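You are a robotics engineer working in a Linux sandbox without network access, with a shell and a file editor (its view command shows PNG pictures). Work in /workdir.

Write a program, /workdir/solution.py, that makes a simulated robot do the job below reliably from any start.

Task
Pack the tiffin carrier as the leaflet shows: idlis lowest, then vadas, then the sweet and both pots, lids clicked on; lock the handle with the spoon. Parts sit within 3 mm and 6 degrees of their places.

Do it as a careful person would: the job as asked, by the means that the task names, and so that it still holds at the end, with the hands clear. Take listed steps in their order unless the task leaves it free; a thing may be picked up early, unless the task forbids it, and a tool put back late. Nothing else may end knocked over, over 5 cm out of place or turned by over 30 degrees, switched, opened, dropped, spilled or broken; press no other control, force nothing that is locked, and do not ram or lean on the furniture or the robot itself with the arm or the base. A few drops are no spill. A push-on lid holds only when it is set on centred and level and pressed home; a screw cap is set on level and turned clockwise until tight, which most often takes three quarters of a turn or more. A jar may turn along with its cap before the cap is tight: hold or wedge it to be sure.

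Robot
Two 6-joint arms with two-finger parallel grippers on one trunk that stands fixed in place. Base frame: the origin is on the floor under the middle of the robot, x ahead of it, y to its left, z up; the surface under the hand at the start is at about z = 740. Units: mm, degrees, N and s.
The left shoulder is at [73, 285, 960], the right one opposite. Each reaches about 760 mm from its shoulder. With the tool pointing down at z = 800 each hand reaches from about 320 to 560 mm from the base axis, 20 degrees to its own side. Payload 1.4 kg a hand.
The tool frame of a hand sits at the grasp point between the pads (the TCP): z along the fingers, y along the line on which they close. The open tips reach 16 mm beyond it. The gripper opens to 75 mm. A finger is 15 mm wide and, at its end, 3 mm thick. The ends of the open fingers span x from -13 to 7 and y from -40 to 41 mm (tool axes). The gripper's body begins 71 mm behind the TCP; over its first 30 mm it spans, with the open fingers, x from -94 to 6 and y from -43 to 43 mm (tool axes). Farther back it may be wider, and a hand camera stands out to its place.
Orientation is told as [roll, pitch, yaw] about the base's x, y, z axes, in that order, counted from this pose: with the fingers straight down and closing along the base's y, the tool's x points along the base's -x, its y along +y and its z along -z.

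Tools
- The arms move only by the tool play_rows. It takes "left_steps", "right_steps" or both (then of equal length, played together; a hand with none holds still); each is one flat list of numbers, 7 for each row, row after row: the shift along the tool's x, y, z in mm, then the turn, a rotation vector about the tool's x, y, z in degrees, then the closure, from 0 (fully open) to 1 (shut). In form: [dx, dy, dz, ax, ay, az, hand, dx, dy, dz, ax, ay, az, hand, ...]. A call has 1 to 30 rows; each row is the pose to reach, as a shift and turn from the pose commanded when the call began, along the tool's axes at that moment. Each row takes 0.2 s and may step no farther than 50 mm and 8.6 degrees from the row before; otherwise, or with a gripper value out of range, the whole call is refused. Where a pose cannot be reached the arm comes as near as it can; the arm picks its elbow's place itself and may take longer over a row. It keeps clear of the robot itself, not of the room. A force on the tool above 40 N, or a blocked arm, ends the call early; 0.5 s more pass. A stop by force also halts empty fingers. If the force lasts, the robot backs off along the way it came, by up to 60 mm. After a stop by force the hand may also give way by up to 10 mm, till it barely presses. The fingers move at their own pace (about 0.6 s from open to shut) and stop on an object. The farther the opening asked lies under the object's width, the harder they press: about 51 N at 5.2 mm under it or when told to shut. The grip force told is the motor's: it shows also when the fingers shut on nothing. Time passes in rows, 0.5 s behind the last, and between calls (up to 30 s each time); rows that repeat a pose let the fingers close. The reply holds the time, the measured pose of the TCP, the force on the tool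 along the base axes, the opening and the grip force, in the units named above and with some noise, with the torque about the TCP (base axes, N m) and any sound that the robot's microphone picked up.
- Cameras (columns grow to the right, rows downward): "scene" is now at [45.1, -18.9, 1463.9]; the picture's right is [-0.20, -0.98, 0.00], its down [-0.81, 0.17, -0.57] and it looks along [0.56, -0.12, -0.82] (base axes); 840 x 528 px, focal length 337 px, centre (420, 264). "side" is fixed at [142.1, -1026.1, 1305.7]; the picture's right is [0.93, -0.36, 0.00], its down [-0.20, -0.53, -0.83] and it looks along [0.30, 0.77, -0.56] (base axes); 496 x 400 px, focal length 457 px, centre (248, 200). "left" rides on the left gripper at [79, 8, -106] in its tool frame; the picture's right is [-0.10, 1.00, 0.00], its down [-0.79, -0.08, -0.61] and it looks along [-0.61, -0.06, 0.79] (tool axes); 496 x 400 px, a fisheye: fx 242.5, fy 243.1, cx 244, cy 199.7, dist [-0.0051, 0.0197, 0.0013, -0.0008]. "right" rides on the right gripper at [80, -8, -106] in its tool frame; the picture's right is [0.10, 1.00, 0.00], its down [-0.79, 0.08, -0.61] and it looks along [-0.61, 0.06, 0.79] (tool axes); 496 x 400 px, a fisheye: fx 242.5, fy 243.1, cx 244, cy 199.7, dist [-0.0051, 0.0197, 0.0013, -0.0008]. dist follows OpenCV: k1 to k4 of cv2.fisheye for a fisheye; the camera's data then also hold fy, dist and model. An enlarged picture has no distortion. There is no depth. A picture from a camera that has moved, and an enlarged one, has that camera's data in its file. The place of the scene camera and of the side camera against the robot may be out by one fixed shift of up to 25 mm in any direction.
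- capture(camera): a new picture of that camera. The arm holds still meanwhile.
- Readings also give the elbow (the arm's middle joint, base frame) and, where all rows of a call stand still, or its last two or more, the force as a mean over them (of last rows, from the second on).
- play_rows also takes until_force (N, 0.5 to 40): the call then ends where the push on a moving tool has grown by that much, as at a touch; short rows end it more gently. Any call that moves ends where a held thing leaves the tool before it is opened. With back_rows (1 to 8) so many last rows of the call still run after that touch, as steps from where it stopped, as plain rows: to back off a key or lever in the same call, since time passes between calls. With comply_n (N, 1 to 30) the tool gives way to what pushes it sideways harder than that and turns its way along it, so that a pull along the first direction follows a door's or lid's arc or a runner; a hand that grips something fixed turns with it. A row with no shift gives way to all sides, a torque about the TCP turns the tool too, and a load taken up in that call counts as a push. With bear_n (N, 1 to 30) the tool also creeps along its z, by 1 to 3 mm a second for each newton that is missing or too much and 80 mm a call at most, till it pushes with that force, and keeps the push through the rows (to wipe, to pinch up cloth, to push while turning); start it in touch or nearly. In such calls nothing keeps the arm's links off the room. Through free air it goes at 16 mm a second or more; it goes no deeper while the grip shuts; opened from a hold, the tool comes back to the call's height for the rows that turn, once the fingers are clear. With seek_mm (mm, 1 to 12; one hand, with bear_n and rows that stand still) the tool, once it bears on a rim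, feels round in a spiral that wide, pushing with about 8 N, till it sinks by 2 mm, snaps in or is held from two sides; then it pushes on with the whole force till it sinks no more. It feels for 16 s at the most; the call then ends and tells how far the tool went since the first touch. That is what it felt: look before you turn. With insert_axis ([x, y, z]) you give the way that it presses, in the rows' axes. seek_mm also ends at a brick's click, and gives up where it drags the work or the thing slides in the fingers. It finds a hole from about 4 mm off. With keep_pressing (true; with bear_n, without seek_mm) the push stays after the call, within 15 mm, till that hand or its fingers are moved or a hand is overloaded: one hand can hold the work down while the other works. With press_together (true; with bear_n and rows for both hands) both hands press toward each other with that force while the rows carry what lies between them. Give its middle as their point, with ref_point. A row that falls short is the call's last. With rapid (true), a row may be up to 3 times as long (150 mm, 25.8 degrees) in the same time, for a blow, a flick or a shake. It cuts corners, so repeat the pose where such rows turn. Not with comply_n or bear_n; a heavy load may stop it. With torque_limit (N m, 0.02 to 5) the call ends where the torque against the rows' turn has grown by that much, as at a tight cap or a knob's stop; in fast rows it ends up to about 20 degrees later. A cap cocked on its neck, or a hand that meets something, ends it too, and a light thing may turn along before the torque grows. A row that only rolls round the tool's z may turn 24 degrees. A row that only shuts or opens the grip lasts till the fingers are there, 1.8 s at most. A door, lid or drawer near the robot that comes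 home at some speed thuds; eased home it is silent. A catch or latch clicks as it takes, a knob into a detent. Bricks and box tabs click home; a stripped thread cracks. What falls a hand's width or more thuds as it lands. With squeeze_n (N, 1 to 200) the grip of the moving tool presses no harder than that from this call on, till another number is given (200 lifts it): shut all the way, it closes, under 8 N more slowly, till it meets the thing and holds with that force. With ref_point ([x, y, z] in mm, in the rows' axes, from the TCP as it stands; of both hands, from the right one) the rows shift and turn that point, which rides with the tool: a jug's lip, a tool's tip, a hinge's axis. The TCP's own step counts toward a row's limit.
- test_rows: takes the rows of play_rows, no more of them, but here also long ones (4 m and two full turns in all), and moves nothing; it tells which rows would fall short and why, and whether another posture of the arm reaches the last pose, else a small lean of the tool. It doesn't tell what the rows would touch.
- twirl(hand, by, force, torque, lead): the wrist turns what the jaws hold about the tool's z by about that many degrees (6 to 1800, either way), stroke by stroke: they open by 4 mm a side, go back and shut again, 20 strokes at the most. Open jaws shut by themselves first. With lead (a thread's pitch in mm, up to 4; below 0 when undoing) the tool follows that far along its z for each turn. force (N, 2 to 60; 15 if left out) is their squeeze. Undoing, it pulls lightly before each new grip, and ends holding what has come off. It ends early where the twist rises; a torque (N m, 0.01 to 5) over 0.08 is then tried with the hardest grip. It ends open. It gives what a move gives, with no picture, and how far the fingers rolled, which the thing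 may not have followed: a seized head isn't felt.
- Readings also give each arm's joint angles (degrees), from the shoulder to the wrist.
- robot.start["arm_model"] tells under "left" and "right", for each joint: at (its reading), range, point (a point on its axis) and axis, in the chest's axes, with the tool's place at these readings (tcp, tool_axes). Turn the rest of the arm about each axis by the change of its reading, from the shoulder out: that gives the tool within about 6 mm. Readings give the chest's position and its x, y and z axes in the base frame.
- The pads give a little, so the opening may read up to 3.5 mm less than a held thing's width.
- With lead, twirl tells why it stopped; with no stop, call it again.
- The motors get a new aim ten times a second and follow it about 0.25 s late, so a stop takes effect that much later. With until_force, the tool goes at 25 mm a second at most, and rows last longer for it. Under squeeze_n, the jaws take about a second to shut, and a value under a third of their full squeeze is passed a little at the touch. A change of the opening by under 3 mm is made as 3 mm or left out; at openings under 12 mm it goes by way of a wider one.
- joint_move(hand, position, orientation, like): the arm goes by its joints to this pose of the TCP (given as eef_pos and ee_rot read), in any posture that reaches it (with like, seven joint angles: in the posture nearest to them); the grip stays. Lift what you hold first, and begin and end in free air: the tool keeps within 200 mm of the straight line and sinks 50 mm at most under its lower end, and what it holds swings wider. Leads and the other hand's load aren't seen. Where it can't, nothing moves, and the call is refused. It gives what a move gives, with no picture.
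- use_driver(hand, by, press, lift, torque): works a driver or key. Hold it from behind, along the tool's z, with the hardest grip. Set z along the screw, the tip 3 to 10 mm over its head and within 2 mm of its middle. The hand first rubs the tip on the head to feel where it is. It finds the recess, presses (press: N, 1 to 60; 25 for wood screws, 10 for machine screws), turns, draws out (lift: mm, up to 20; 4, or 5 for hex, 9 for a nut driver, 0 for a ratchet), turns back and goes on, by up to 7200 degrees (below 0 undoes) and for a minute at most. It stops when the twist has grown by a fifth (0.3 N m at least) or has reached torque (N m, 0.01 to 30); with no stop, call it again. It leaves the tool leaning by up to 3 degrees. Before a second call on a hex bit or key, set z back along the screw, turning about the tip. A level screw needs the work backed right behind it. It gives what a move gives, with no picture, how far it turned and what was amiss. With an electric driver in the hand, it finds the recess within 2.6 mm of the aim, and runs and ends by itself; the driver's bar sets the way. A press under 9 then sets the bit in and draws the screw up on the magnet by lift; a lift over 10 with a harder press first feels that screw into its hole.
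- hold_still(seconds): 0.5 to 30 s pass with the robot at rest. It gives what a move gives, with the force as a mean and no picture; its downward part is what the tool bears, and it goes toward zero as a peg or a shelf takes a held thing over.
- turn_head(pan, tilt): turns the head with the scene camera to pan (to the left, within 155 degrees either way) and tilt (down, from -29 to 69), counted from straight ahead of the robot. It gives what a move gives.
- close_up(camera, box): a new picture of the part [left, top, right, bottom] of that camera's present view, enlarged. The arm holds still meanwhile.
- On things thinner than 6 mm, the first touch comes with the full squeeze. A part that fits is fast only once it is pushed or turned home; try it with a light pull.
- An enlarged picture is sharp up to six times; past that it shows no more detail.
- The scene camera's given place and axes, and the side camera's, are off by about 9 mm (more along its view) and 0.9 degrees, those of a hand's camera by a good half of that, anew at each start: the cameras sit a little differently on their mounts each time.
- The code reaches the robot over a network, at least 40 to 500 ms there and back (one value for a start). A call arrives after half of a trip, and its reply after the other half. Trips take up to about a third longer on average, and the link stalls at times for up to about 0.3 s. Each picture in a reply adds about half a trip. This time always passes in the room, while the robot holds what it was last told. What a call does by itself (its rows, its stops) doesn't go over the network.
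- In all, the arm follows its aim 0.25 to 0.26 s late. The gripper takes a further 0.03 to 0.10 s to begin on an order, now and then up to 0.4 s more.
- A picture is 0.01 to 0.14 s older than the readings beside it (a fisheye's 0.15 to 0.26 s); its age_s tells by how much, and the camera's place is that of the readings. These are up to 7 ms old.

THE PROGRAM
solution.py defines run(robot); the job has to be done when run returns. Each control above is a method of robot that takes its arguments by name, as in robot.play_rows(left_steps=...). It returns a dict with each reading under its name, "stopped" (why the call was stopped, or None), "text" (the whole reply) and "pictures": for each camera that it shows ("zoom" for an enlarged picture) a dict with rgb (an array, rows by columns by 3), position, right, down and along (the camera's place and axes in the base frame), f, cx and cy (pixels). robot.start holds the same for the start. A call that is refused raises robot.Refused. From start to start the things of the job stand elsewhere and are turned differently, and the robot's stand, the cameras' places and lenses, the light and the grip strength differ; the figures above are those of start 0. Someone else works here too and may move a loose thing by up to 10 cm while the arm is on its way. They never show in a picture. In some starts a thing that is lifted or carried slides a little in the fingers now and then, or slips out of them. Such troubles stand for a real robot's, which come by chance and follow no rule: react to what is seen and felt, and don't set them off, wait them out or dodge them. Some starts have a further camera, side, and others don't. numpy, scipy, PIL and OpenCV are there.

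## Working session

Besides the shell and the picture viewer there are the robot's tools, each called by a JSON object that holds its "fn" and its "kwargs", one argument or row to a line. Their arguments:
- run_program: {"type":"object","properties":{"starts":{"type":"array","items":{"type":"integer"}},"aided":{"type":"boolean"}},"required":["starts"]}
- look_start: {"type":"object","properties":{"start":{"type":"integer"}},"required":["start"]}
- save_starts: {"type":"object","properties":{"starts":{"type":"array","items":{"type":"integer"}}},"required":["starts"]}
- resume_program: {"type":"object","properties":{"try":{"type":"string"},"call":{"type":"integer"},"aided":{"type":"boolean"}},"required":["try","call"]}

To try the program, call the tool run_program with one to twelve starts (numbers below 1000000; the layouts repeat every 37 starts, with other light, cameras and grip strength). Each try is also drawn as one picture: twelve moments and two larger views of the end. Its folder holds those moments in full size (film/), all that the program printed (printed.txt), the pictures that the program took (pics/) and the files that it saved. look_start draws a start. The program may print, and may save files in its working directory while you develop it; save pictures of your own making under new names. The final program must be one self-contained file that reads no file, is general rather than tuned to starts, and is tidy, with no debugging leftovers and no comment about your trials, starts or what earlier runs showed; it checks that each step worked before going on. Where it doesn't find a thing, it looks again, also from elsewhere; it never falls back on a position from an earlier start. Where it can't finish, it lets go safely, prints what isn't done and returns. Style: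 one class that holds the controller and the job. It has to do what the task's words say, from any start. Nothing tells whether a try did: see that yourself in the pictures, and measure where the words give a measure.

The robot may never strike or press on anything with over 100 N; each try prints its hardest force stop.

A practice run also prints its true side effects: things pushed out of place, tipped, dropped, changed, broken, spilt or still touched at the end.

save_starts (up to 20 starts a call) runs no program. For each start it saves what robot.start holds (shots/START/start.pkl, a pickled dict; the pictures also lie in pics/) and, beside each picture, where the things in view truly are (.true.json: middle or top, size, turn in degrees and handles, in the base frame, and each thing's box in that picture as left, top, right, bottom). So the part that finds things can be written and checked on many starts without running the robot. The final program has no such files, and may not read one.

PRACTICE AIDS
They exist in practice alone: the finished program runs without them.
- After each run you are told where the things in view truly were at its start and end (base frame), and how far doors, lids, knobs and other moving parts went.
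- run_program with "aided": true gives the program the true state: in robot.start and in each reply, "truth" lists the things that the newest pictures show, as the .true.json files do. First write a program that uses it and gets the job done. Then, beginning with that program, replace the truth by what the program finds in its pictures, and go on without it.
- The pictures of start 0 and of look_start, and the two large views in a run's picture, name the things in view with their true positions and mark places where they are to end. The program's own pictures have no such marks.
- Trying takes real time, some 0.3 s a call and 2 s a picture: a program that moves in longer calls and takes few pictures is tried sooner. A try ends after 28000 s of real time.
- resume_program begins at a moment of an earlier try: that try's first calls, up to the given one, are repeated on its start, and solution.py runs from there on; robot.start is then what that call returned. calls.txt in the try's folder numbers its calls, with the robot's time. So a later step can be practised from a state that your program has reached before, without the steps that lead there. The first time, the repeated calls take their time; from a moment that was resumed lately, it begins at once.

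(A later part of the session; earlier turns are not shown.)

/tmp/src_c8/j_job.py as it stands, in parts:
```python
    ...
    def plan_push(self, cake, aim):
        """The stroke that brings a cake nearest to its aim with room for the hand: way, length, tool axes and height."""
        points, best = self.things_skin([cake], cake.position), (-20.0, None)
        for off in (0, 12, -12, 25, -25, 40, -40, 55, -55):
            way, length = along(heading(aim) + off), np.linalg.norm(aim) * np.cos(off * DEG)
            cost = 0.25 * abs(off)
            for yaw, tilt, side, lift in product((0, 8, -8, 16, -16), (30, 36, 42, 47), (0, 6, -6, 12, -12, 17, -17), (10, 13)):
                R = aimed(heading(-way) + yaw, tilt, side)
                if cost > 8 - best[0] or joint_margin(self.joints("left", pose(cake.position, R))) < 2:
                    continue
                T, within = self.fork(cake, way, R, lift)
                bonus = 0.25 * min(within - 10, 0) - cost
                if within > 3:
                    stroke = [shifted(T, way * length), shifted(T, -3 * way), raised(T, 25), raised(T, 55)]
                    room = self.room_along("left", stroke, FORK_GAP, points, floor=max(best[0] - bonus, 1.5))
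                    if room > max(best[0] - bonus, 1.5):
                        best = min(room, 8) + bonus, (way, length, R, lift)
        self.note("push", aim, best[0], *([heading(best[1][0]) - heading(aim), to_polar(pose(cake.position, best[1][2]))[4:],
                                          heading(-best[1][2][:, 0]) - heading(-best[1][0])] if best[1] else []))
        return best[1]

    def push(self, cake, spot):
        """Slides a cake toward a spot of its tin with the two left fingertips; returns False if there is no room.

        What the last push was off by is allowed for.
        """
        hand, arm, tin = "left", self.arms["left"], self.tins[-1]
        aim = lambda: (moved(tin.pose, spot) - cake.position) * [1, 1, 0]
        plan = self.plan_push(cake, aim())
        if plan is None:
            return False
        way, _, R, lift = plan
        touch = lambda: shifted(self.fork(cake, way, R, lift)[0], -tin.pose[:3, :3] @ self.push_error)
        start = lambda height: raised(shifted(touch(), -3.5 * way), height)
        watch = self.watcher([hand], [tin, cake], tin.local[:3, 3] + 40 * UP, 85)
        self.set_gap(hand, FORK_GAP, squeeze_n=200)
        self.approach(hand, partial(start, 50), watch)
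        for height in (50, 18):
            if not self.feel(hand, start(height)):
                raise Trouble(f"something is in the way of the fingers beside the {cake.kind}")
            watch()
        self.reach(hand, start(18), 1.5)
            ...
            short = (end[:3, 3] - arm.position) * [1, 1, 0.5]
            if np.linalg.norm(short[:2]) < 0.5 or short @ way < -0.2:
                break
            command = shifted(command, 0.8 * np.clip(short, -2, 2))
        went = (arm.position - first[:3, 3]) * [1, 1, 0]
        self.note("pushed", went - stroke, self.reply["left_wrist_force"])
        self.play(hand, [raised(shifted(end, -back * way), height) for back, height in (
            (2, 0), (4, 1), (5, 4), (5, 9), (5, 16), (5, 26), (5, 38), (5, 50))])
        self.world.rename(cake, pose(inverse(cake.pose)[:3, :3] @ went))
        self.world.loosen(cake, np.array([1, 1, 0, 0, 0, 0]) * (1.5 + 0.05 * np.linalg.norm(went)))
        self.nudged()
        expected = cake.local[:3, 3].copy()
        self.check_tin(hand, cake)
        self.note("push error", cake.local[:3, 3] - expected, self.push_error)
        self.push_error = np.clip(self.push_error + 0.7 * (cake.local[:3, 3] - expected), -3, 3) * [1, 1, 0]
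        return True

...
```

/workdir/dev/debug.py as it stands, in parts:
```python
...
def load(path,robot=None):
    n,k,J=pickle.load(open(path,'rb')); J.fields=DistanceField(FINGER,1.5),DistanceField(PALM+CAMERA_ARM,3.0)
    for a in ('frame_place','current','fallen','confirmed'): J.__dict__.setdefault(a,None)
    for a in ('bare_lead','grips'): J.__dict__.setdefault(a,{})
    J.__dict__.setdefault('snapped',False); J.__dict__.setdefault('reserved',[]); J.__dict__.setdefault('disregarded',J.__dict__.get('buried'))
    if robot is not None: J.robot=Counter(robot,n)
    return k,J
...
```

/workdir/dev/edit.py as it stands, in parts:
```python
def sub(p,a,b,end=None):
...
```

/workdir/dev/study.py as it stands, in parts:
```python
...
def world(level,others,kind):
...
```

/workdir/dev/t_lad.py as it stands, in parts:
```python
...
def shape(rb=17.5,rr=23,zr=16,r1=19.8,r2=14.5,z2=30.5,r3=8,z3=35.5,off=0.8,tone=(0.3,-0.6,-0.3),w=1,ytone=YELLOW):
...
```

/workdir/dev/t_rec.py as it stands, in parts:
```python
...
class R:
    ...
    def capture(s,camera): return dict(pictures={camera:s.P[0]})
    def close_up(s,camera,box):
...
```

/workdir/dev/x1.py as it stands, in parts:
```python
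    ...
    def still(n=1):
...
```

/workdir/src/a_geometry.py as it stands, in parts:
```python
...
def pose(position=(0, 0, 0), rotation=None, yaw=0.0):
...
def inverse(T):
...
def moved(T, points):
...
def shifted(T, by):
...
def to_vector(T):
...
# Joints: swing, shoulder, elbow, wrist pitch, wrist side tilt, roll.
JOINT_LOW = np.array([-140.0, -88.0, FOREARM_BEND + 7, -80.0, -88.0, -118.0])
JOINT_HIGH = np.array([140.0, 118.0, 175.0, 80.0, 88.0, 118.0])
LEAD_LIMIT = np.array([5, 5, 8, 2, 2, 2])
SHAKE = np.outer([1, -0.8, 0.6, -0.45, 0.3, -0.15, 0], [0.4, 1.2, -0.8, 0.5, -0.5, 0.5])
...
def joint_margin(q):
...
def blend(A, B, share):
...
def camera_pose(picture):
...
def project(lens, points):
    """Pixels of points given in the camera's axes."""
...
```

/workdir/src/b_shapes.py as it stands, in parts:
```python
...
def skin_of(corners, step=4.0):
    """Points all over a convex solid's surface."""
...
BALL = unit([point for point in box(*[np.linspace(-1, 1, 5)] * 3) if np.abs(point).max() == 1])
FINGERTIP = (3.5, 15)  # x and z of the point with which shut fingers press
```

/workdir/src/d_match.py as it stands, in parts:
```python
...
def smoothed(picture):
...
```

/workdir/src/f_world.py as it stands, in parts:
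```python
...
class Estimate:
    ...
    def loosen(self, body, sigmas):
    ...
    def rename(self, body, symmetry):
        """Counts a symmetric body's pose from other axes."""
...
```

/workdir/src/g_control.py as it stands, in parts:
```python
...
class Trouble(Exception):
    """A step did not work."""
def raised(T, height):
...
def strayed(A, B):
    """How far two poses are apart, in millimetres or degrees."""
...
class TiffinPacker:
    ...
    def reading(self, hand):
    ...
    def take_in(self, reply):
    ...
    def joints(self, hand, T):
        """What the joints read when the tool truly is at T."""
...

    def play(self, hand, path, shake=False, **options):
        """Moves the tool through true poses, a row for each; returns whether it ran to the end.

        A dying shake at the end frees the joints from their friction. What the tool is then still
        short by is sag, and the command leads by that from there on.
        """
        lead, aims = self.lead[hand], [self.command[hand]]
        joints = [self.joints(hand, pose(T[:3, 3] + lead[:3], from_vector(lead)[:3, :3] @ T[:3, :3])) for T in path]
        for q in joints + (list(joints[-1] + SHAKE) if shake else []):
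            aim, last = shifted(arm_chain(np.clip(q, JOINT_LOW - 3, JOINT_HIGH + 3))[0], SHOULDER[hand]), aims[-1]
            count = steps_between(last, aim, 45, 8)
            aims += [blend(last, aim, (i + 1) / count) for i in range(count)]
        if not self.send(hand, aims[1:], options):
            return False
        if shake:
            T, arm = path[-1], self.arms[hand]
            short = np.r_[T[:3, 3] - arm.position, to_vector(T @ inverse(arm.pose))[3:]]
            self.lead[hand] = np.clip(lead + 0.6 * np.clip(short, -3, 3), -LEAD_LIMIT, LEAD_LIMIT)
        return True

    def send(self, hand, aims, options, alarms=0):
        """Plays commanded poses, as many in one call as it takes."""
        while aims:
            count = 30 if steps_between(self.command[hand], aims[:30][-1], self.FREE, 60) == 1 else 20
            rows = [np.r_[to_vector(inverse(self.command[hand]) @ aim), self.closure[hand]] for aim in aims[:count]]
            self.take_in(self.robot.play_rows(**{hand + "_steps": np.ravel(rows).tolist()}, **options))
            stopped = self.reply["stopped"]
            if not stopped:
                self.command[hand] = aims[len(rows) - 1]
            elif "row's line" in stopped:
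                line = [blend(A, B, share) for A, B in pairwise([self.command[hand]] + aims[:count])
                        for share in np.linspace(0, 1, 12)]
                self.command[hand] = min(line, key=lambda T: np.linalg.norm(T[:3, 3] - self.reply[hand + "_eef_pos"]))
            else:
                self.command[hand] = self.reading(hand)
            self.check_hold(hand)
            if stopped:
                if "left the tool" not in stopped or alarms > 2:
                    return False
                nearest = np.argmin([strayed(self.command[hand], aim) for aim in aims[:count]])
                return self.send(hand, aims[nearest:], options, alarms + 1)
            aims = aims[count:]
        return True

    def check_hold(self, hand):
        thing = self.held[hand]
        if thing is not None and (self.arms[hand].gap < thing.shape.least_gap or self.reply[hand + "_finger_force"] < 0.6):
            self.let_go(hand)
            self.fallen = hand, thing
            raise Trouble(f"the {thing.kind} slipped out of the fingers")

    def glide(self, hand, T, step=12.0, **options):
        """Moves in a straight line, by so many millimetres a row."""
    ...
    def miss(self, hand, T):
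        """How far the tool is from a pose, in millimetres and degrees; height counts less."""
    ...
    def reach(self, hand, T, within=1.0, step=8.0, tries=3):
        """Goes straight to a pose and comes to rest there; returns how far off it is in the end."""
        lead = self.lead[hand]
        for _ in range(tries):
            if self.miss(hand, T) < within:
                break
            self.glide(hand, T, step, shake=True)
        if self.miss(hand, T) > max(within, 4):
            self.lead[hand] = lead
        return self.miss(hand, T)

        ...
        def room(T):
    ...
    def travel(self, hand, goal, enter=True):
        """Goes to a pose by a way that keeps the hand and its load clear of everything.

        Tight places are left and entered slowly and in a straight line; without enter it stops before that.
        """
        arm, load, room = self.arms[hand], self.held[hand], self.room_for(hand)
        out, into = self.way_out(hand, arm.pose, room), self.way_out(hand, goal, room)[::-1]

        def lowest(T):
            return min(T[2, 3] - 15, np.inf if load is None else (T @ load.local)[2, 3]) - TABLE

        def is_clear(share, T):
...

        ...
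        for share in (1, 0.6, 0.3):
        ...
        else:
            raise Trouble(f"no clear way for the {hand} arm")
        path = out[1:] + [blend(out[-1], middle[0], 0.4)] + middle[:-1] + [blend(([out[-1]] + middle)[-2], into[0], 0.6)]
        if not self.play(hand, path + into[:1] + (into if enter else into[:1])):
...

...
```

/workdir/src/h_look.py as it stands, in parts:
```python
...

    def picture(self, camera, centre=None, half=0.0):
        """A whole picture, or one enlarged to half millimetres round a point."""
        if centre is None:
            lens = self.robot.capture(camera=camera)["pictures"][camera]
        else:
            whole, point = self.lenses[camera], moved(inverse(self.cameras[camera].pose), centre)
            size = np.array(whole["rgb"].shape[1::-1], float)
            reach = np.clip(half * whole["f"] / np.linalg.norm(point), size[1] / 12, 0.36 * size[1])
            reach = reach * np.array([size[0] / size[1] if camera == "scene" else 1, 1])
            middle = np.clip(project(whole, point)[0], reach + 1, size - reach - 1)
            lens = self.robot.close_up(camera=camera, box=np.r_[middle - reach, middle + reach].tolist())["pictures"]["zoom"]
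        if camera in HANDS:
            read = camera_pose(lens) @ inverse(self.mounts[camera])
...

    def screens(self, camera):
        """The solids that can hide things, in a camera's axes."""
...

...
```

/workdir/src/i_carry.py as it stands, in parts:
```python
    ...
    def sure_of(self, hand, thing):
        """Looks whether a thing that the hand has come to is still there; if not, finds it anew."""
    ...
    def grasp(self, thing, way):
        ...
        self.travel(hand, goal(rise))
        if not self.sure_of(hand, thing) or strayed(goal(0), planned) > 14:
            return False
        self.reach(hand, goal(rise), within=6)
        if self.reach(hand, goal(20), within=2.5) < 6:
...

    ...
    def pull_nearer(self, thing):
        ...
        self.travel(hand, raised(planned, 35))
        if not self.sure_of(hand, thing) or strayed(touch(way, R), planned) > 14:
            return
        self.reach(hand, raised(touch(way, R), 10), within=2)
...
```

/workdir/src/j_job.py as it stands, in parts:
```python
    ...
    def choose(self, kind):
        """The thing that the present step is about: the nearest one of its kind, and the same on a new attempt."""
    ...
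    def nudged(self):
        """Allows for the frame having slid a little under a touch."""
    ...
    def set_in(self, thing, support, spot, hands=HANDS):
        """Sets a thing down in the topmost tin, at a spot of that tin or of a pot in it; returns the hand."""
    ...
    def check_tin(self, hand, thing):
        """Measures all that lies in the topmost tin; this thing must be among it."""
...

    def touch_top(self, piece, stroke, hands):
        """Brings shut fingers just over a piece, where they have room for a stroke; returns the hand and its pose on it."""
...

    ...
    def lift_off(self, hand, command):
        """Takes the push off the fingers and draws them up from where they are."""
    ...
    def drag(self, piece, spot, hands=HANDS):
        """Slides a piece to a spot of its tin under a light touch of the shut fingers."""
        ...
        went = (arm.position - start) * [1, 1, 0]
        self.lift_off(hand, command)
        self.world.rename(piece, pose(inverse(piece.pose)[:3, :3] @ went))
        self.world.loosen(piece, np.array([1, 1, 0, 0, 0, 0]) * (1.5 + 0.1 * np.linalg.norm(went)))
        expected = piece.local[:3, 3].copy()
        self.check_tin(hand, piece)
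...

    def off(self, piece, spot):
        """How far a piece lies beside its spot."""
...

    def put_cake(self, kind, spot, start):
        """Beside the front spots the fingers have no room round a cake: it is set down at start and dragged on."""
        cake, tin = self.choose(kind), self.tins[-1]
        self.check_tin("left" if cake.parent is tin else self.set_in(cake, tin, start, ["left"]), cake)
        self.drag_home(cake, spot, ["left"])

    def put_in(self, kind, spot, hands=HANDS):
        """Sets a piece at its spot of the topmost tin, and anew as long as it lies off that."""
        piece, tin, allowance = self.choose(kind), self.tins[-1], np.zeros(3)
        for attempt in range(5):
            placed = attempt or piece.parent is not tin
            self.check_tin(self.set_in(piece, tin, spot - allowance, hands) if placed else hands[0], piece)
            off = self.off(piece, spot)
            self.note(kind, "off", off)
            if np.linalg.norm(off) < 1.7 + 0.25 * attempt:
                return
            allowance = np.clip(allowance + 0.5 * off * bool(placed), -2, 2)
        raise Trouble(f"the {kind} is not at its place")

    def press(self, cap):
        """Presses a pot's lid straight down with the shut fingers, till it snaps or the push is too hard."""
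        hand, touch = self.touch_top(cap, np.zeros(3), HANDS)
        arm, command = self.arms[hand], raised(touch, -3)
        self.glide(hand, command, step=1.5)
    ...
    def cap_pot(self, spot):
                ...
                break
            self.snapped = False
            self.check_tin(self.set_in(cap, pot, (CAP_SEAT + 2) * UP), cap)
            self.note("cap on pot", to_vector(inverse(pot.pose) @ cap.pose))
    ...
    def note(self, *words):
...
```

```bash
cd /workdir; grep -h "NOTE \(push\|idli\|vada\)\|STEP\|TRUE" runs/026_start0/log.txt | cut -c1-200 | head -70; grep -h "NOTE \(push\|idli\|vada\)" runs/02[345]_start*/log.txt | cut -c1-150 | head -80
```

```text
STEP 0 finding the parts call 0 t 0 real 0 cpu 3
STEP 1 checking the hands call 26 t 16 real 68 cpu 21
STEP 2 the frame call 60 t 110 real 156 cpu 28
   TRUE in frame: frame[0.0 0.0 93.0]y0t0
STEP 3 the tin for the idlis call 104 t 204 real 257 cpu 40
   TRUE in frame: frame[0.0 0.0 93.0]y0t0 tin[0.0 0.0 30.0]y0t0
STEP 4 the first idli call 135 t 277 real 333 cpu 48
   #164 NOTE idli off [13.34 28.58 -0.01]
   #164 NOTE push [-13.41 20.59 -0.00] 5.73 0.00 [42.00 12.00] 8.00
   #180 NOTE pushed [0.25 0.20 0.00] [0.6, -1.9, -0.1]
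   #184 NOTE push error [0.86 2.10 -0.04] [0.00 0.00 0.00]
   #184 NOTE idli off [2.16 9.22 0.02]
   #184 NOTE push [-7.06 6.31 -0.00] 8.00 0.00 [47.00 17.00] 0.00
   #200 NOTE pushed [-0.05 0.25 0.00] [0.5, -1.0, -0.4]
   #204 NOTE push error [-2.29 1.30 -0.04] [0.60 1.47 -0.00]
   #204 NOTE idli off [-2.48 1.14 -0.05]
   #204 NOTE push [-2.19 -1.63 0.00] -8.93 305.00 [47.00 17.00] -16.00
   #219 NOTE pushed [0.39 -1.12 0.00] [1.0, -2.3, -0.2]
   #223 NOTE push error [-1.95 0.04 -0.02] [-1.00 2.38 -0.00]
   #223 NOTE idli off [-2.16 0.73 -0.19]
   #223 NOTE push [-1.67 -1.56 0.00] -12.69 305.00 [47.00 12.00] -16.00
   #240 NOTE pushed [1.48 -0.97 0.00] [1.4, -1.6, -0.3]
   #244 NOTE push error [-0.81 -1.23 0.01] [-2.36 2.41 -0.00]
   #244 NOTE idli off [-1.82 0.19 -0.26]
   TRUE in frame: frame[-0.0 0.0 93.0]y0t0 tin[-0.9 -0.5 30.0]y0t0 idli[-27.8 -15.9 21.0]y58t0
STEP 5 the second idli call 244 t 567 real 659 cpu 102
   #276 NOTE idli off [-10.38 32.60 0.09]
   #276 NOTE push [-26.72 4.33 -0.00] 3.16 0.00 [42.00 -17.00] 0.00
   #293 NOTE pushed [0.66 -0.17 0.00] [0.7, -0.9, 0.1]
   #297 NOTE push error [2.66 -1.18 0.05] [-2.93 1.54 0.00]
   #297 NOTE idli off [0.90 6.48 0.30]
   #297 NOTE push [-5.26 3.89 -0.00] 8.00 0.00 [47.00 -17.00] 8.00
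   #311 NOTE pushed [0.08 0.15 -0.00] [-0.5, 0.2, 0.9]
   #315 NOTE push error [0.72 1.15 0.02] [-1.07 0.72 0.00]
   #315 NOTE idli off [0.55 1.15 -0.00]
   TRUE in frame: frame[-0.0 0.0 93.0]y0t0 tin[-0.0 0.0 30.0]y0t0 idli[26.7 -14.1 21.0]y44t0 idli[-26.9 -15.4 21.0]y58t0
STEP 6 the third idli call 315 t 760 real 922 cpu 136
   #345 NOTE idli off [0.83 2.22 -0.00]
   #373 NOTE idli off [0.04 0.29 -0.00]
   TRUE in frame: frame[-0.0 0.0 93.0]y0t0 tin[-0.0 0.0 30.0]y0t0 idli[1.0 30.0 21.0]y25t0 idli[27.6 -13.6 21.0]y44t0 idli[-27.4 -14.6 21.0]y58t0
STEP 7 the tin for the vadas call 373 t 917 real 1133 cpu 163
   TRUE in frame: frame[-0.0 0.0 93.0]y0t0 tin[-0.0 0.0 30.0]y0t0 tin[0.9 0.5 76.0]y0t0 idli[1.0 30.0 21.0]y25t0 idli[27.6 -13.6 21.0]y44t0 idli[-27.4 -14.6 21.0]y58t0
STEP 8 the first vada call 405 t 995 real 1237 cpu 168
   #440 NOTE vada off [14.26 25.71 -0.03]
   #440 NOTE push [-10.38 20.06 -0.00] 4.58 0.00 [47.00 12.00] 8.00
   #456 NOTE pushed [-0.57 -1.37 0.00] [0.7, -1.3, 0.3]
   #460 NOTE push error [1.83 2.22 -0.00] [-0.57 1.52 0.00]
   #460 NOTE vada off [4.91 9.37 0.01]
   #460 NOTE push [-5.87 8.81 -0.00] 7.95 0.00 [36.00 12.00] 8.00
   #473 NOTE pushed [0.04 0.09 0.00] [0.3, -1.1, 0.0]
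   #477 NOTE push error [0.13 -2.76 0.00] [0.71 3.00 -0.00]
   #477 NOTE vada off [0.03 -2.77 0.07]
   #477 NOTE push [2.45 -1.29 -0.00] -20.00
   TRUE in frame: frame[-0.0 0.0 93.0]y0t0 tin[-0.0 0.0 30.0]y0t0 tin[-0.0 0.0 76.0]y0t0 idli[0.6 28.6 21.0]y25t0 idli[27.6 -13.6 21.0]y44t0 idli[-27.4 -14.6 21.0]y58t0 vada[-25.5 -18.1 66.0]y49t0
   #506 NOTE vada off [0.00 -2.77 0.09]
   #506 NOTE push [2.44 -1.31 -0.00] -20.00
   TRUE in frame: frame[0.0 0.0 93.0]y0t0 tin[0.0 0.0 30.0]y0t0 tin[0.0 0.0 76.0]y0t0 idli[0.6 28.6 21.0]y25t0 idli[27.6 -13.6 21.0]y44t0 idli[-27.4 -14.6 21.0]y58t0 vada[-25.5 -18.1 66.0]y49t0
   #535 NOTE vada off [-0.01 -2.77 0.09]
   #535 NOTE push [2.43 -1.32 -0.00] -20.00
   #249 NOTE idli off [13.37 28.52 -0.01]
   #249 NOTE push [-9.31 22.69 -0.00] 5.11 0.00 [42.00 12.00] 8.00
   #265 NOTE pushed [0.38 -0.51 0.00] [-0.1, -0.9, 0.2]
   #269 NOTE push error [0.45 1.33 -0.01] [0.00 0.00 0.00]
   #269 NOTE idli off [2.20 8.95 0.56]
   #269 NOTE push [-5.58 7.34 -0.00] 7.42 0.00 [42.00 17.00] 0.00
   #283 NOTE pushed [0.29 -0.46 0.00] [0.8, -0.9, -1.0]
   #287 NOTE push error [-7.73 1.20 0.01] [0.31 0.93 -0.00]
   #287 NOTE idli off [0.54 -0.28 0.69]
   #323 NOTE idli off [-12.18 27.01 -0.02]
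   #323 NOTE push [-22.18 4.54 -0.00] 6.15 0.00 [42.00 -12.00] -8.00
   #340 NOTE pushed [0.47 -0.18 0.00] [0.4, 0.1, 0.2]
   #344 NOTE push error [2.36 -2.50 0.02] [-3.00 1.77 0.00]
   #344 NOTE idli off [0.60 4.99 0.51]
   #344 NOTE push [-3.48 3.62 -0.00] 7.97 0.00 [36.00 -17.00] 8.00
   #358 NOTE pushed [0.25 -0.16 0.00] [0.9, -0.4, 0.1]
   #362 NOTE push error [1.15 -1.33 0.00] [-1.35 0.02 0.00]
   #362 NOTE idli off [1.11 -1.04 0.74]
   #397 NOTE idli off [-1.58 0.69 -0.00]
   #429 NOTE idli off [0.93 0.97 0.00]
   #180 NOTE idli off [13.69 31.76 0.08]
   #180 NOTE push [-15.88 22.52 -0.00] 3.35 0.00 [42.00 12.00] 0.00
   #217 NOTE idli off [13.81 31.63 0.35]
   #217 NOTE push [-15.76 22.52 -0.00] 3.49 0.00 [42.00 12.00] 0.00
   #232 NOTE pushed [-0.19 -0.29 0.00] [0.6, 0.2, 0.2]
   #236 NOTE push error [-0.05 1.56 0.01] [0.00 0.00 0.00]
   #236 NOTE idli off [1.90 8.54 0.78]
   #236 NOTE push [-6.55 5.80 -0.00] 7.65 0.00 [47.00 17.00] 0.00
   #252 NOTE pushed [0.13 -0.56 0.00] [1.3, -0.4, -0.1]
   #256 NOTE push error [-1.68 0.03 0.01] [-0.03 1.09 0.00]
   #256 NOTE idli off [-1.26 0.41 1.08]
   #292 NOTE idli off [-11.71 28.16 0.00]
   #292 NOTE push [-23.41 1.42 0.00] 5.92 0.00 [47.00 -12.00] -8.00
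   #309 NOTE pushed [0.21 0.15 0.00] [0.7, -0.8, 0.3]
   #313 NOTE push error [1.57 0.70 -0.01] [-1.21 1.11 0.00]
   #313 NOTE idli off [-0.26 7.81 0.95]
   #313 NOTE push [-6.95 3.58 -0.00] 7.85 0.00 [47.00 -17.00] -8.00
   #331 NOTE pushed [-0.23 -0.35 0.00] [0.4, -0.9, -0.2]
   #335 NOTE push error [0.01 -1.25 -0.01] [-0.11 1.60 -0.00]
   #335 NOTE idli off [0.43 -1.28 1.27]
   #368 NOTE idli off [1.06 4.46 0.00]
   #404 NOTE idli off [0.87 1.01 0.00]
   #531 NOTE vada off [14.52 32.66 -4.73]
   #531 NOTE push [-16.36 23.62 0.00] 3.49 0.00 [47.00 12.00] 8.00
   #548 NOTE pushed [0.26 0.41 0.00] [0.4, 0.1, -0.2]
```

```bash
cd /workdir; cp -r src /tmp/src_c9; cat dev/edit.py; cat > /tmp/e1.py <<'E'
exec(open('/workdir/dev/edit.py').read())
sub('a', "JOINT_LOW = np.array([-140.0, -88.0, FOREARM_BEND + 7, -80.0, -88.0, -118.0])", "JOINT_LOW = np.array([-140.0, -88.0, FOREARM_BEND + 14.5, -80.0, -88.0, -118.0])")
sub('a', "LEAD_LIMIT =", "OVERRUN = np.array([3, 3, 6, 3, 3, 3])  # how far a correction may go beyond that range\nLEAD_LIMIT =")
sub('g', "np.clip(q, JOINT_LOW - 3, JOINT_HIGH + 3)", "np.clip(q, JOINT_LOW - OVERRUN, JOINT_HIGH + 3)")
sub('g', """            if stopped:
                if "left""", """            if stopped:
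                self.adrift.add(hand)
                if "left""")
sub('g', "        self.snapped = False\n", "        self.snapped, self.adrift = False, set()\n")
sub('g', """    def check_hold(self, hand):""", '''    def anchor(self, hand):
        """After a stop the commanded pose is known only roughly; a joint move on the spot sets it outright."""
        here, reply = self.reading(hand), self.reply
        self.adrift.discard(hand)
        try:
            self.take_in(self.robot.joint_move(hand=hand, position=reply[hand + "_eef_pos"], orientation=reply[hand + "_ee_rot"],
                                               like=reply[hand + "_joint angles"]))
        except self.robot.Refused as refusal:
            self.note("anchor refused", str(refusal))
        self.note("anchor", to_vector(inverse(here) @ self.command[hand]), to_vector(inverse(here) @ self.reading(hand)))
        self.command[hand] = here

    def check_hold(self, hand):''')
sub('g', """            if self.miss(hand, T) < within:
                break
            self.glide(hand, T, step, shake=True)
""", """            if self.miss(hand, T) < within or not self.glide(hand, T, step, shake=True):
                break
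""")
sub('g', """        path = out[1:] + [blend(out[-1]""", """        if hand in self.adrift:
            self.play(hand, out[1:] + out[-1:], shake=True)
            self.anchor(hand)
            out = out[-1:]
        path = out[1:] + [blend(out[-1]""")
sub('h', '''    def picture(self, camera, centre=None, half=0.0):''', '''    def picture(self, camera, centre=None, half=0.0):
        """A picture for which the camera stood still."""
        for _ in range(3):
            lens = self.snapshot(camera, centre, half)
            if camera not in HANDS or np.abs(to_vector(inverse(camera_pose(lens)) @ self.reading(camera) @ self.mounts[camera])
                                             / [4, 4, 4, 0.45, 0.45, 0.45]).max() < 1:
                break
            self.note("moving", camera)
            self.send(camera, [self.command[camera]] * 2, {})
        return smoothed(lens)

    def snapshot(self, camera, centre, half):''')
sub('h', '''            lens = self.robot.capture(camera=camera)["pictures"][camera]
        else:''', '''            return self.robot.capture(camera=camera)["pictures"][camera]
        whole, point = self.lenses[camera], moved(inverse(self.cameras[camera].pose), centre)
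        size = np.array(whole["rgb"].shape[1::-1], float)
        reach = np.clip(half * whole["f"] / np.linalg.norm(point), size[1] / 12, 0.36 * size[1])
        reach = reach * np.array([size[0] / size[1] if camera == "scene" else 1, 1])
        middle = np.clip(project(whole, point)[0], reach + 1, size - reach - 1)
        return self.robot.close_up(camera=camera, box=np.r_[middle - reach, middle + reach].tolist())["pictures"]["zoom"]

''', end="    def screens(")
sub('i', """        if not self.sure_of(hand, thing) or strayed(goal(0), planned) > 14:
            return False
""", """        if not self.sure_of(hand, thing) or strayed(goal(0), planned) > 14 or not self.can_reach(hand, goal(0), goal(20)):
            return False
""")
sub('i', """        if not self.sure_of(hand, thing) or strayed(touch(way, R), planned) > 14:
""", """        if not self.sure_of(hand, thing) or strayed(touch(way, R), planned) > 14 or not self.can_reach(hand, touch(way, R)):
""")
sub('g', """    def play(self, hand, path""", """    def can_reach(self, hand, *poses):
        return all(joint_margin(self.joints(hand, T)) > -1.5 for T in poses)

    def play(self, hand, path""")
sub('b', "FINGERTIP = (3.5, 15)", """FORK_GAP = 13.0  # the opening at which both fingertips push a cake
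FORK = np.array([(skin_of(FINGER[0], 1.2) + [0, FORK_GAP / 2, 0]) * side for side in (1, MIRROR)])
FINGERTIP = (3.5, 15)""")
old=open('/workdir/dev/old_push.txt').read()
fork=old[:old.index('    def push(self')]
push='''    def push(self, cake, spot, allowance):
        """Slides a cake toward a spot of its tin with the two left fingertips, which are led by an allowance.

        Returns how far the cake ends from where they should have brought it, or None if there is no room.
        """
        hand, arm, tin = "left", self.arms["left"], self.tins[-1]
        aim = lambda: (moved(tin.pose, spot) - cake.position) * [1, 1, 0]
        plan = self.plan_push(cake, aim())
        if plan is None:
            return None
        way, R, lift = plan
        touch = lambda: shifted(self.fork(cake, way, R, lift)[0], -tin.pose[:3, :3] @ allowance)
'''+old[old.index('        start = lambda height: raised(shifted(touch()'):old.index('        self.world.rename(cake, pose(inverse')]+'''        return self.check_slide(hand, cake, went)

    def check_slide(self, hand, piece, way):
        """Measures a piece that was to slide this way; returns how far it lies from there."""
        self.world.rename(piece, pose(inverse(piece.pose)[:3, :3] @ way))
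        self.world.loosen(piece, np.array([1, 1, 0, 0, 0, 0]) * (1.5 + 0.07 * np.linalg.norm(way)))
        self.nudged()
        expected = piece.local[:3, 3].copy()
        self.check_tin(hand, piece)
        self.note("slide error", self.off(piece, expected))
        return self.off(piece, expected)

'''
fork=fork.replace("(way, length, R, lift)","(way, R, lift)").replace("best[1][2])","best[1][1])").replace("-best[1][2][:, 0]","-best[1][1][:, 0]").replace("way, length, tool axes and height","way, tool axes and height")
sub('j', "    def touch_top(self", fork+push+"    def touch_top(self")
sub('j', """        self.lift_off(hand, command)
        self.world.rename(piece, pose(inverse(piece.pose)[:3, :3] @ went))""", """        self.lift_off(hand, command)
        self.check_slide(hand, piece, went)

""", end="    def off(self")
sub('j', '''    def put_cake(self, kind, spot, start):''', '''    def put_cake(self, kind, spot, start):
        """Beside the front spots the fingers have no room round a cake: it is set down at start and pushed on.

        It cannot be pushed back from the wall, so the long push stops short of the spot.
        """
        cake, tin, allowance = self.choose(kind), self.tins[-1], np.zeros(3)
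        before = spot + [-1.6 * np.sign(spot[0]), 7, 0]
        self.check_tin("left" if cake.parent is tin else self.set_in(cake, tin, start, ["left"]), cake)
        for attempt in range(9):
            self.note(kind, "off", self.off(cake, spot), allowance)
            distance = np.linalg.norm(self.off(cake, spot))
            if distance < 1.4 + 0.15 * attempt:
                return
            error = self.push(cake, before if distance > 12 else spot, allowance)
            if error is not None:
                allowance = np.clip(allowance + (0.3 if distance > 12 else 0.65) * error, -2.5, 2.5)
            elif distance < 2.5:
                return
            else:
                self.drag(cake, spot, ["left"])
        raise Trouble(f"the {kind} is not at its place")

''', end="    def put_in(self")
sub('j', "piece, tin, allowance = self.choose(kind), self.tins[-1], np.zeros(3)\n        for attempt in range(5)", "piece, tin, allowance = self.choose(kind), self.tins[-1], 0.025 * spot * [1, 1, 0]\n        for attempt in range(5)")
E
python /tmp/e1.py; sed -n '/def picture/,/def screens/p' src/h_look.py; sed -n '/def push(self/,/def check_slide/p' src/j_job.py; cat dev/mock.py
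```

```text
def sub(p,a,b,end=None):
    p='/workdir/src/'+[f for f in __import__('os').listdir('/workdir/src') if f.startswith(p)][0]; s=open(p).read()
    assert s.count(a)==1,(p,a,s.count(a))
    if end is None: s=s.replace(a,b)
    else:
        i=s.index(a); j=s.index(end,i+1) if end else len(s); s=s[:i]+b+s[j:]
    open(p,'w').write(s)
    def picture(self, camera, centre=None, half=0.0):
        """A picture for which the camera stood still."""
        for _ in range(3):
            lens = self.snapshot(camera, centre, half)
            if camera not in HANDS or np.abs(to_vector(inverse(camera_pose(lens)) @ self.reading(camera) @ self.mounts[camera])
                                             / [4, 4, 4, 0.45, 0.45, 0.45]).max() < 1:
                break
            self.note("moving", camera)
            self.send(camera, [self.command[camera]] * 2, {})
        return smoothed(lens)

    def snapshot(self, camera, centre, half):
        """A whole picture, or one enlarged to half millimetres round a point."""
        if centre is None:
            return self.robot.capture(camera=camera)["pictures"][camera]
        whole, point = self.lenses[camera], moved(inverse(self.cameras[camera].pose), centre)
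        size = np.array(whole["rgb"].shape[1::-1], float)
        reach = np.clip(half * whole["f"] / np.linalg.norm(point), size[1] / 12, 0.36 * size[1])
        reach = reach * np.array([size[0] / size[1] if camera == "scene" else 1, 1])
        middle = np.clip(project(whole, point)[0], reach + 1, size - reach - 1)
        return self.robot.close_up(camera=camera, box=np.r_[middle - reach, middle + reach].tolist())["pictures"]["zoom"]

    def screens(self, camera):
    def push(self, cake, spot, allowance):
        """Slides a cake toward a spot of its tin with the two left fingertips, which are led by an allowance.

        Returns how far the cake ends from where they should have brought it, or None if there is no room.
        """
        hand, arm, tin = "left", self.arms["left"], self.tins[-1]
        aim = lambda: (moved(tin.pose, spot) - cake.position) * [1, 1, 0]
        plan = self.plan_push(cake, aim())
        if plan is None:
            return None
        way, R, lift = plan
        touch = lambda: shifted(self.fork(cake, way, R, lift)[0], -tin.pose[:3, :3] @ allowance)
        start = lambda height: raised(shifted(touch(), -3.5 * way), height)
        watch = self.watcher([hand], [tin, cake], tin.local[:3, 3] + 40 * UP, 85)
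        self.set_gap(hand, FORK_GAP, squeeze_n=200)
        self.approach(hand, partial(start, 50), watch)
        for height in (50, 18):
            if not self.feel(hand, start(height)):
                raise Trouble(f"something is in the way of the fingers beside the {cake.kind}")
            watch()
        self.reach(hand, start(18), 1.5)
        self.reach(hand, start(0), 0.8, step=3)
        first, stroke = touch(), aim() if abs(wrap(heading(aim()) - heading(way))) < 10 else way * (aim() @ way)
        end = command = shifted(first, stroke - 0.3 * way)
        for _ in range(4):
            self.glide(hand, command, step=1.5)
            short = (end[:3, 3] - arm.position) * [1, 1, 0.5]
            if np.linalg.norm(short[:2]) < 0.5 or short @ way < -0.2:
                break
            command = shifted(command, 0.8 * np.clip(short, -2, 2))
        went = (arm.position - first[:3, 3]) * [1, 1, 0]
        self.note("pushed", went - stroke, self.reply["left_wrist_force"])
        self.play(hand, [raised(shifted(end, -back * way), height) for back, height in (
            (2, 0), (4, 1), (5, 4), (5, 9), (5, 16), (5, 26), (5, 38), (5, 50))])
        return self.check_slide(hand, cake, went)

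    def check_slide(self, hand, piece, way):
# perfect robot, no pictures: tests the planning alone
exec(open('/workdir/dev/core.py').read())
import types
_mod=types.ModuleType('tiffin_dev'); sys.modules['tiffin_dev']=_mod
for _c in (Body,Arm,Estimate,PlanView): _c.__module__='tiffin_dev'; setattr(_mod,_c.__name__,_c)
Body.__getstate__=lambda s:{k:v for k,v in s.__dict__.items() if k!='shape'}
def _bs(s,d): s.__dict__.update(d); s.shape=SHAPES.get(s.kind)
Body.__setstate__=_bs
class Mock(TiffinPacker):
    def __init__(s,n,verbose):
        class R: start=pickle.load(open(f'/workdir/shots/{n}/start.pkl','rb'))
        super().__init__(R); s.n=n; s.reply=dict(s.reply); s.v=verbose; s.log=[]; s.rows=0
    def play(s,hand,path,**o):
        q=s.joints(hand,path[-1]); s.rows+=len(path)
        m=min(joint_margin(s.joints(hand,T)) for T in path)
        if m<0: s.log.append(f'LIMIT{m:.0f}')
        s.arms[hand].read=q; s.lead[hand]*=0; s.arms[hand].correct(); return True
    def set_gap(s,hand,gap,**o): s.arms[hand].gap=max(gap,s.w if 'squeeze_n' in o else 0); s.w=0
    def look(s,c,things,*a,**k): return things
    def look_at(s,*a,**k): return True
    def calibrate(s,h): pass
    def travel(s,hand,goal,**k):
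        try: super().travel(hand,goal,**k)
        except Trouble:
            pickle.dump((hand,goal,{k:v for k,v in s.__dict__.items() if k not in('robot','fields','set_gap')}),open(f'/tmp/trav{s.n}.pkl','wb')); raise
    def shut_on(s,hand,thing): s.arms[hand].gap=thing.shape.width; return True
    def press(s,cap):
        h=super().press(cap); s.snapped=True; return h
    def take(s,thing,way):
        sg=s.set_gap
        def f(hand,gap,**o): s.w=thing.shape.width; sg(hand,gap,**o)
        s.set_gap=f; P=to_polar(way.grip)
        s.log.append(f"{thing.kind}:{way.hand[0]}{P[4]:.0f}/{P[5]:.0f}({way.take_room:.0f},{way.put_room:.0f})")
        r=super().take(thing,way); del s.set_gap; return r
    def pull_nearer(s,t): s.log.append('PULL'); super().pull_nearer(t)
    def seat(s,h,p,d=0): return super().seat(h,p,0)
    def put_on_table(s,hand,place): s.log.append(f'>[{place[0,3]:.0f},{place[1,3]:.0f},{heading(place[:,0]):.0f}]'); super().put_on_table(hand,place)
    def note(s,*a):
        if a[0]=='pull': s.log.append(f'<{a[1]},{a[2][0]},{a[3]},off{a[4]:.0f},t{180-a[5]:.0f},r{a[6]:.1f}>')
        if a[0]=='touch': s.log.append(f't{a[1][0]}{a[2]:.1f}<{wrap(a[3][0]-heading(s.frame.pose[:,0])):.0f},{a[3][1]:.0f},{a[3][2]:.0f}>')
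    def find_all(s):
        L,top=pickle.load(open(f'/workdir/dev/layout{s.n}.pkl','rb'))
        s.view=PlanView.__new__(PlanView); s.view.top=top
        for k,T in L: s.things.append(s.world.add(Body(trued(T),kind=k),np.ones(6)*.1))
        s.frame=s.loose('frame')[0]
if __name__=='__main__':
    import traceback
    for n in map(int,sys.argv[1:]):
        J=Mock(n,True); t0=time.time(); J.w=0
        try:
            for nm,st in J.steps(): J.current=None; st()
        except Trouble as e: J.log.append('TROUBLE '+str(e)+' @'+'/'.join(f.name for f in traceback.extract_tb(e.__traceback__)[2:]))
        print(n,f'{time.time()-t0:.0f}s rows',J.rows,' '.join(J.log),flush=True)
```

```bash
cd /workdir; sed -i "s/J.__dict__.setdefault('snapped',False);/J.__dict__.setdefault('snapped',False); J.__dict__.setdefault('adrift',set());/" dev/debug.py; ls dev/layout*.pkl | tr '\n' ' '; (timeout 560 python dev/mock.py 0 9 13 > /tmp/m1.txt 2>&1 &) ; timeout 560 python dev/mock.py 18 3 7 > /tmp/m2.txt 2>&1; sleep 5; cat /tmp/m1.txt /tmp/m2.txt | cut -c1-1000
```

```text
dev/layout0.pkl dev/layout10.pkl dev/layout11.pkl dev/layout13.pkl dev/layout16.pkl dev/layout17.pkl dev/layout18.pkl dev/layout3.pkl dev/layout5.pkl dev/layout7.pkl dev/layout8.pkl dev/layout9.pkl 0 156s rows 3834 LIMIT-1 laddoo:r26/0(34,27) >[320,-260,-20] frame:r15/0(36,39) >[380,-140,-120] tin:r32/0(39,13) idli:l24/8(16,6) idli:l30/-8(18,5) idli:l44/0(17,7) tin:r12/0(25,19) vada:l30/8(16,6) vada:l34/-8(16,6) vada:l44/0(16,7) tin:l32/0(39,19) laddoo:l44/0(14,8) pot:r42/0(18,9) pot:r8/0(15,6) cap:r38/0(26,5) tr10.0<57,8,0> cap:r14/0(39,5) tr10.0<135,8,0> tr10.0<117,14,0> lid:r38/0(26,16) handle:r20/0(39,28) spoon:r0/0(7,14) >[380,-500,-90] spoon:r34/0(19,37)
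9 282s rows 4326 pot:l18/0(39,39) >[420,20,-40] frame:r54/0(39,39) >[400,-110,-128] tin:r22/0(39,14) idli:l26/8(14,6) idli:l34/-8(15,5) idli:l44/0(20,7) cap:r18/0(39,39) >[380,-420,-20] tin:l52/0(9,16) >[400,-260,90] tin:r22/0(36,14) vada:l30/8(8,6) vada:l34/-8(15,6) vada:l44/0(19,7) PULL <tin,l,80,off0,t48,r0.0> tin:l32/0(9,14) laddoo:l44/0(18,8) pot:r42/0(15,9) pot:l18/0(39,20) >[480,0,-40] pot:r8/0(16,6) cap:r30/0(8,5) tr10.0<68,8,0> cap:r10/0(39,5) tr10.0<158,8,0> lid:r38/0(28,15) handle:r20/0(39,28) spoon:r0/0(8,22) >[560,-500,-90] spoon:r34/0(19,26)
18 199s rows 4077 LIMIT-5 LIMIT-0 cap:r26/0(29,29) >[520,-100,40] frame:r54/0(39,39) >[400,-40,-123] tin:r22/0(39,14) idli:l26/8(16,6) idli:l34/-8(16,5) idli:l44/0(15,7) tin:r22/0(39,14) vada:l30/8(13,6) vada:l34/-8(17,6) vada:l44/0(17,7) PULL <tin,l,80,off0,t52,r0.0> tin:l52/0(14,16) >[480,-220,90] tin:r22/0(39,19) PULL <laddoo,l,35,off0,t52,r0.8> laddoo:l46/0(5,8) pot:r42/0(30,9) pot:r18/0(26,39) >[560,-380,-10] pot:r8/0(19,6) cap:r38/0(18,5) tl10.0<45,10,2> cap:r10/0(38,5) tr10.0<123,8,0> lid:r50/0(4,16) handle:r20/0(39,28) spoon:r0/0(8,20) >[520,-540,-90] spoon:r34/0(19,23)
3 204s rows 4107 LIMIT-3 cap:r18/0(26,23) >[280,-180,0] laddoo:r26/0(39,15) >[520,-60,20] frame:r15/0(35,39) >[400,-120,-129] tin:r42/0(17,33) >[620,-140,180] tin:r22/0(37,14) idli:l26/8(16,6) idli:l30/-8(16,5) idli:l44/0(16,7) tin:r12/0(39,19) vada:l30/8(13,6) vada:l34/-8(16,6) vada:l44/0(14,7) tin:l52/0(16,16) >[600,-120,150] tin:r22/0(17,14) laddoo:l44/0(10,8) pot:r42/0(15,9) pot:r8/0(35,6) cap:r30/0(8,5) tr10.0<69,8,0> cap:r10/0(19,5) tr10.0<159,8,0> lid:r32/0(39,15) handle:r20/0(39,28) spoon:r0/0(8,21) >[420,-500,-90] spoon:r34/0(19,27)
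```

```bash
cd /workdir; pkill -f dev/mock.py; python dev/go.py; cat solution.py
```

```text
exec(open('/workdir/dev/debug.py').read())
extra=None
def run(robot): debug_run(robot,None,99,extra,5,[],[],[])
```

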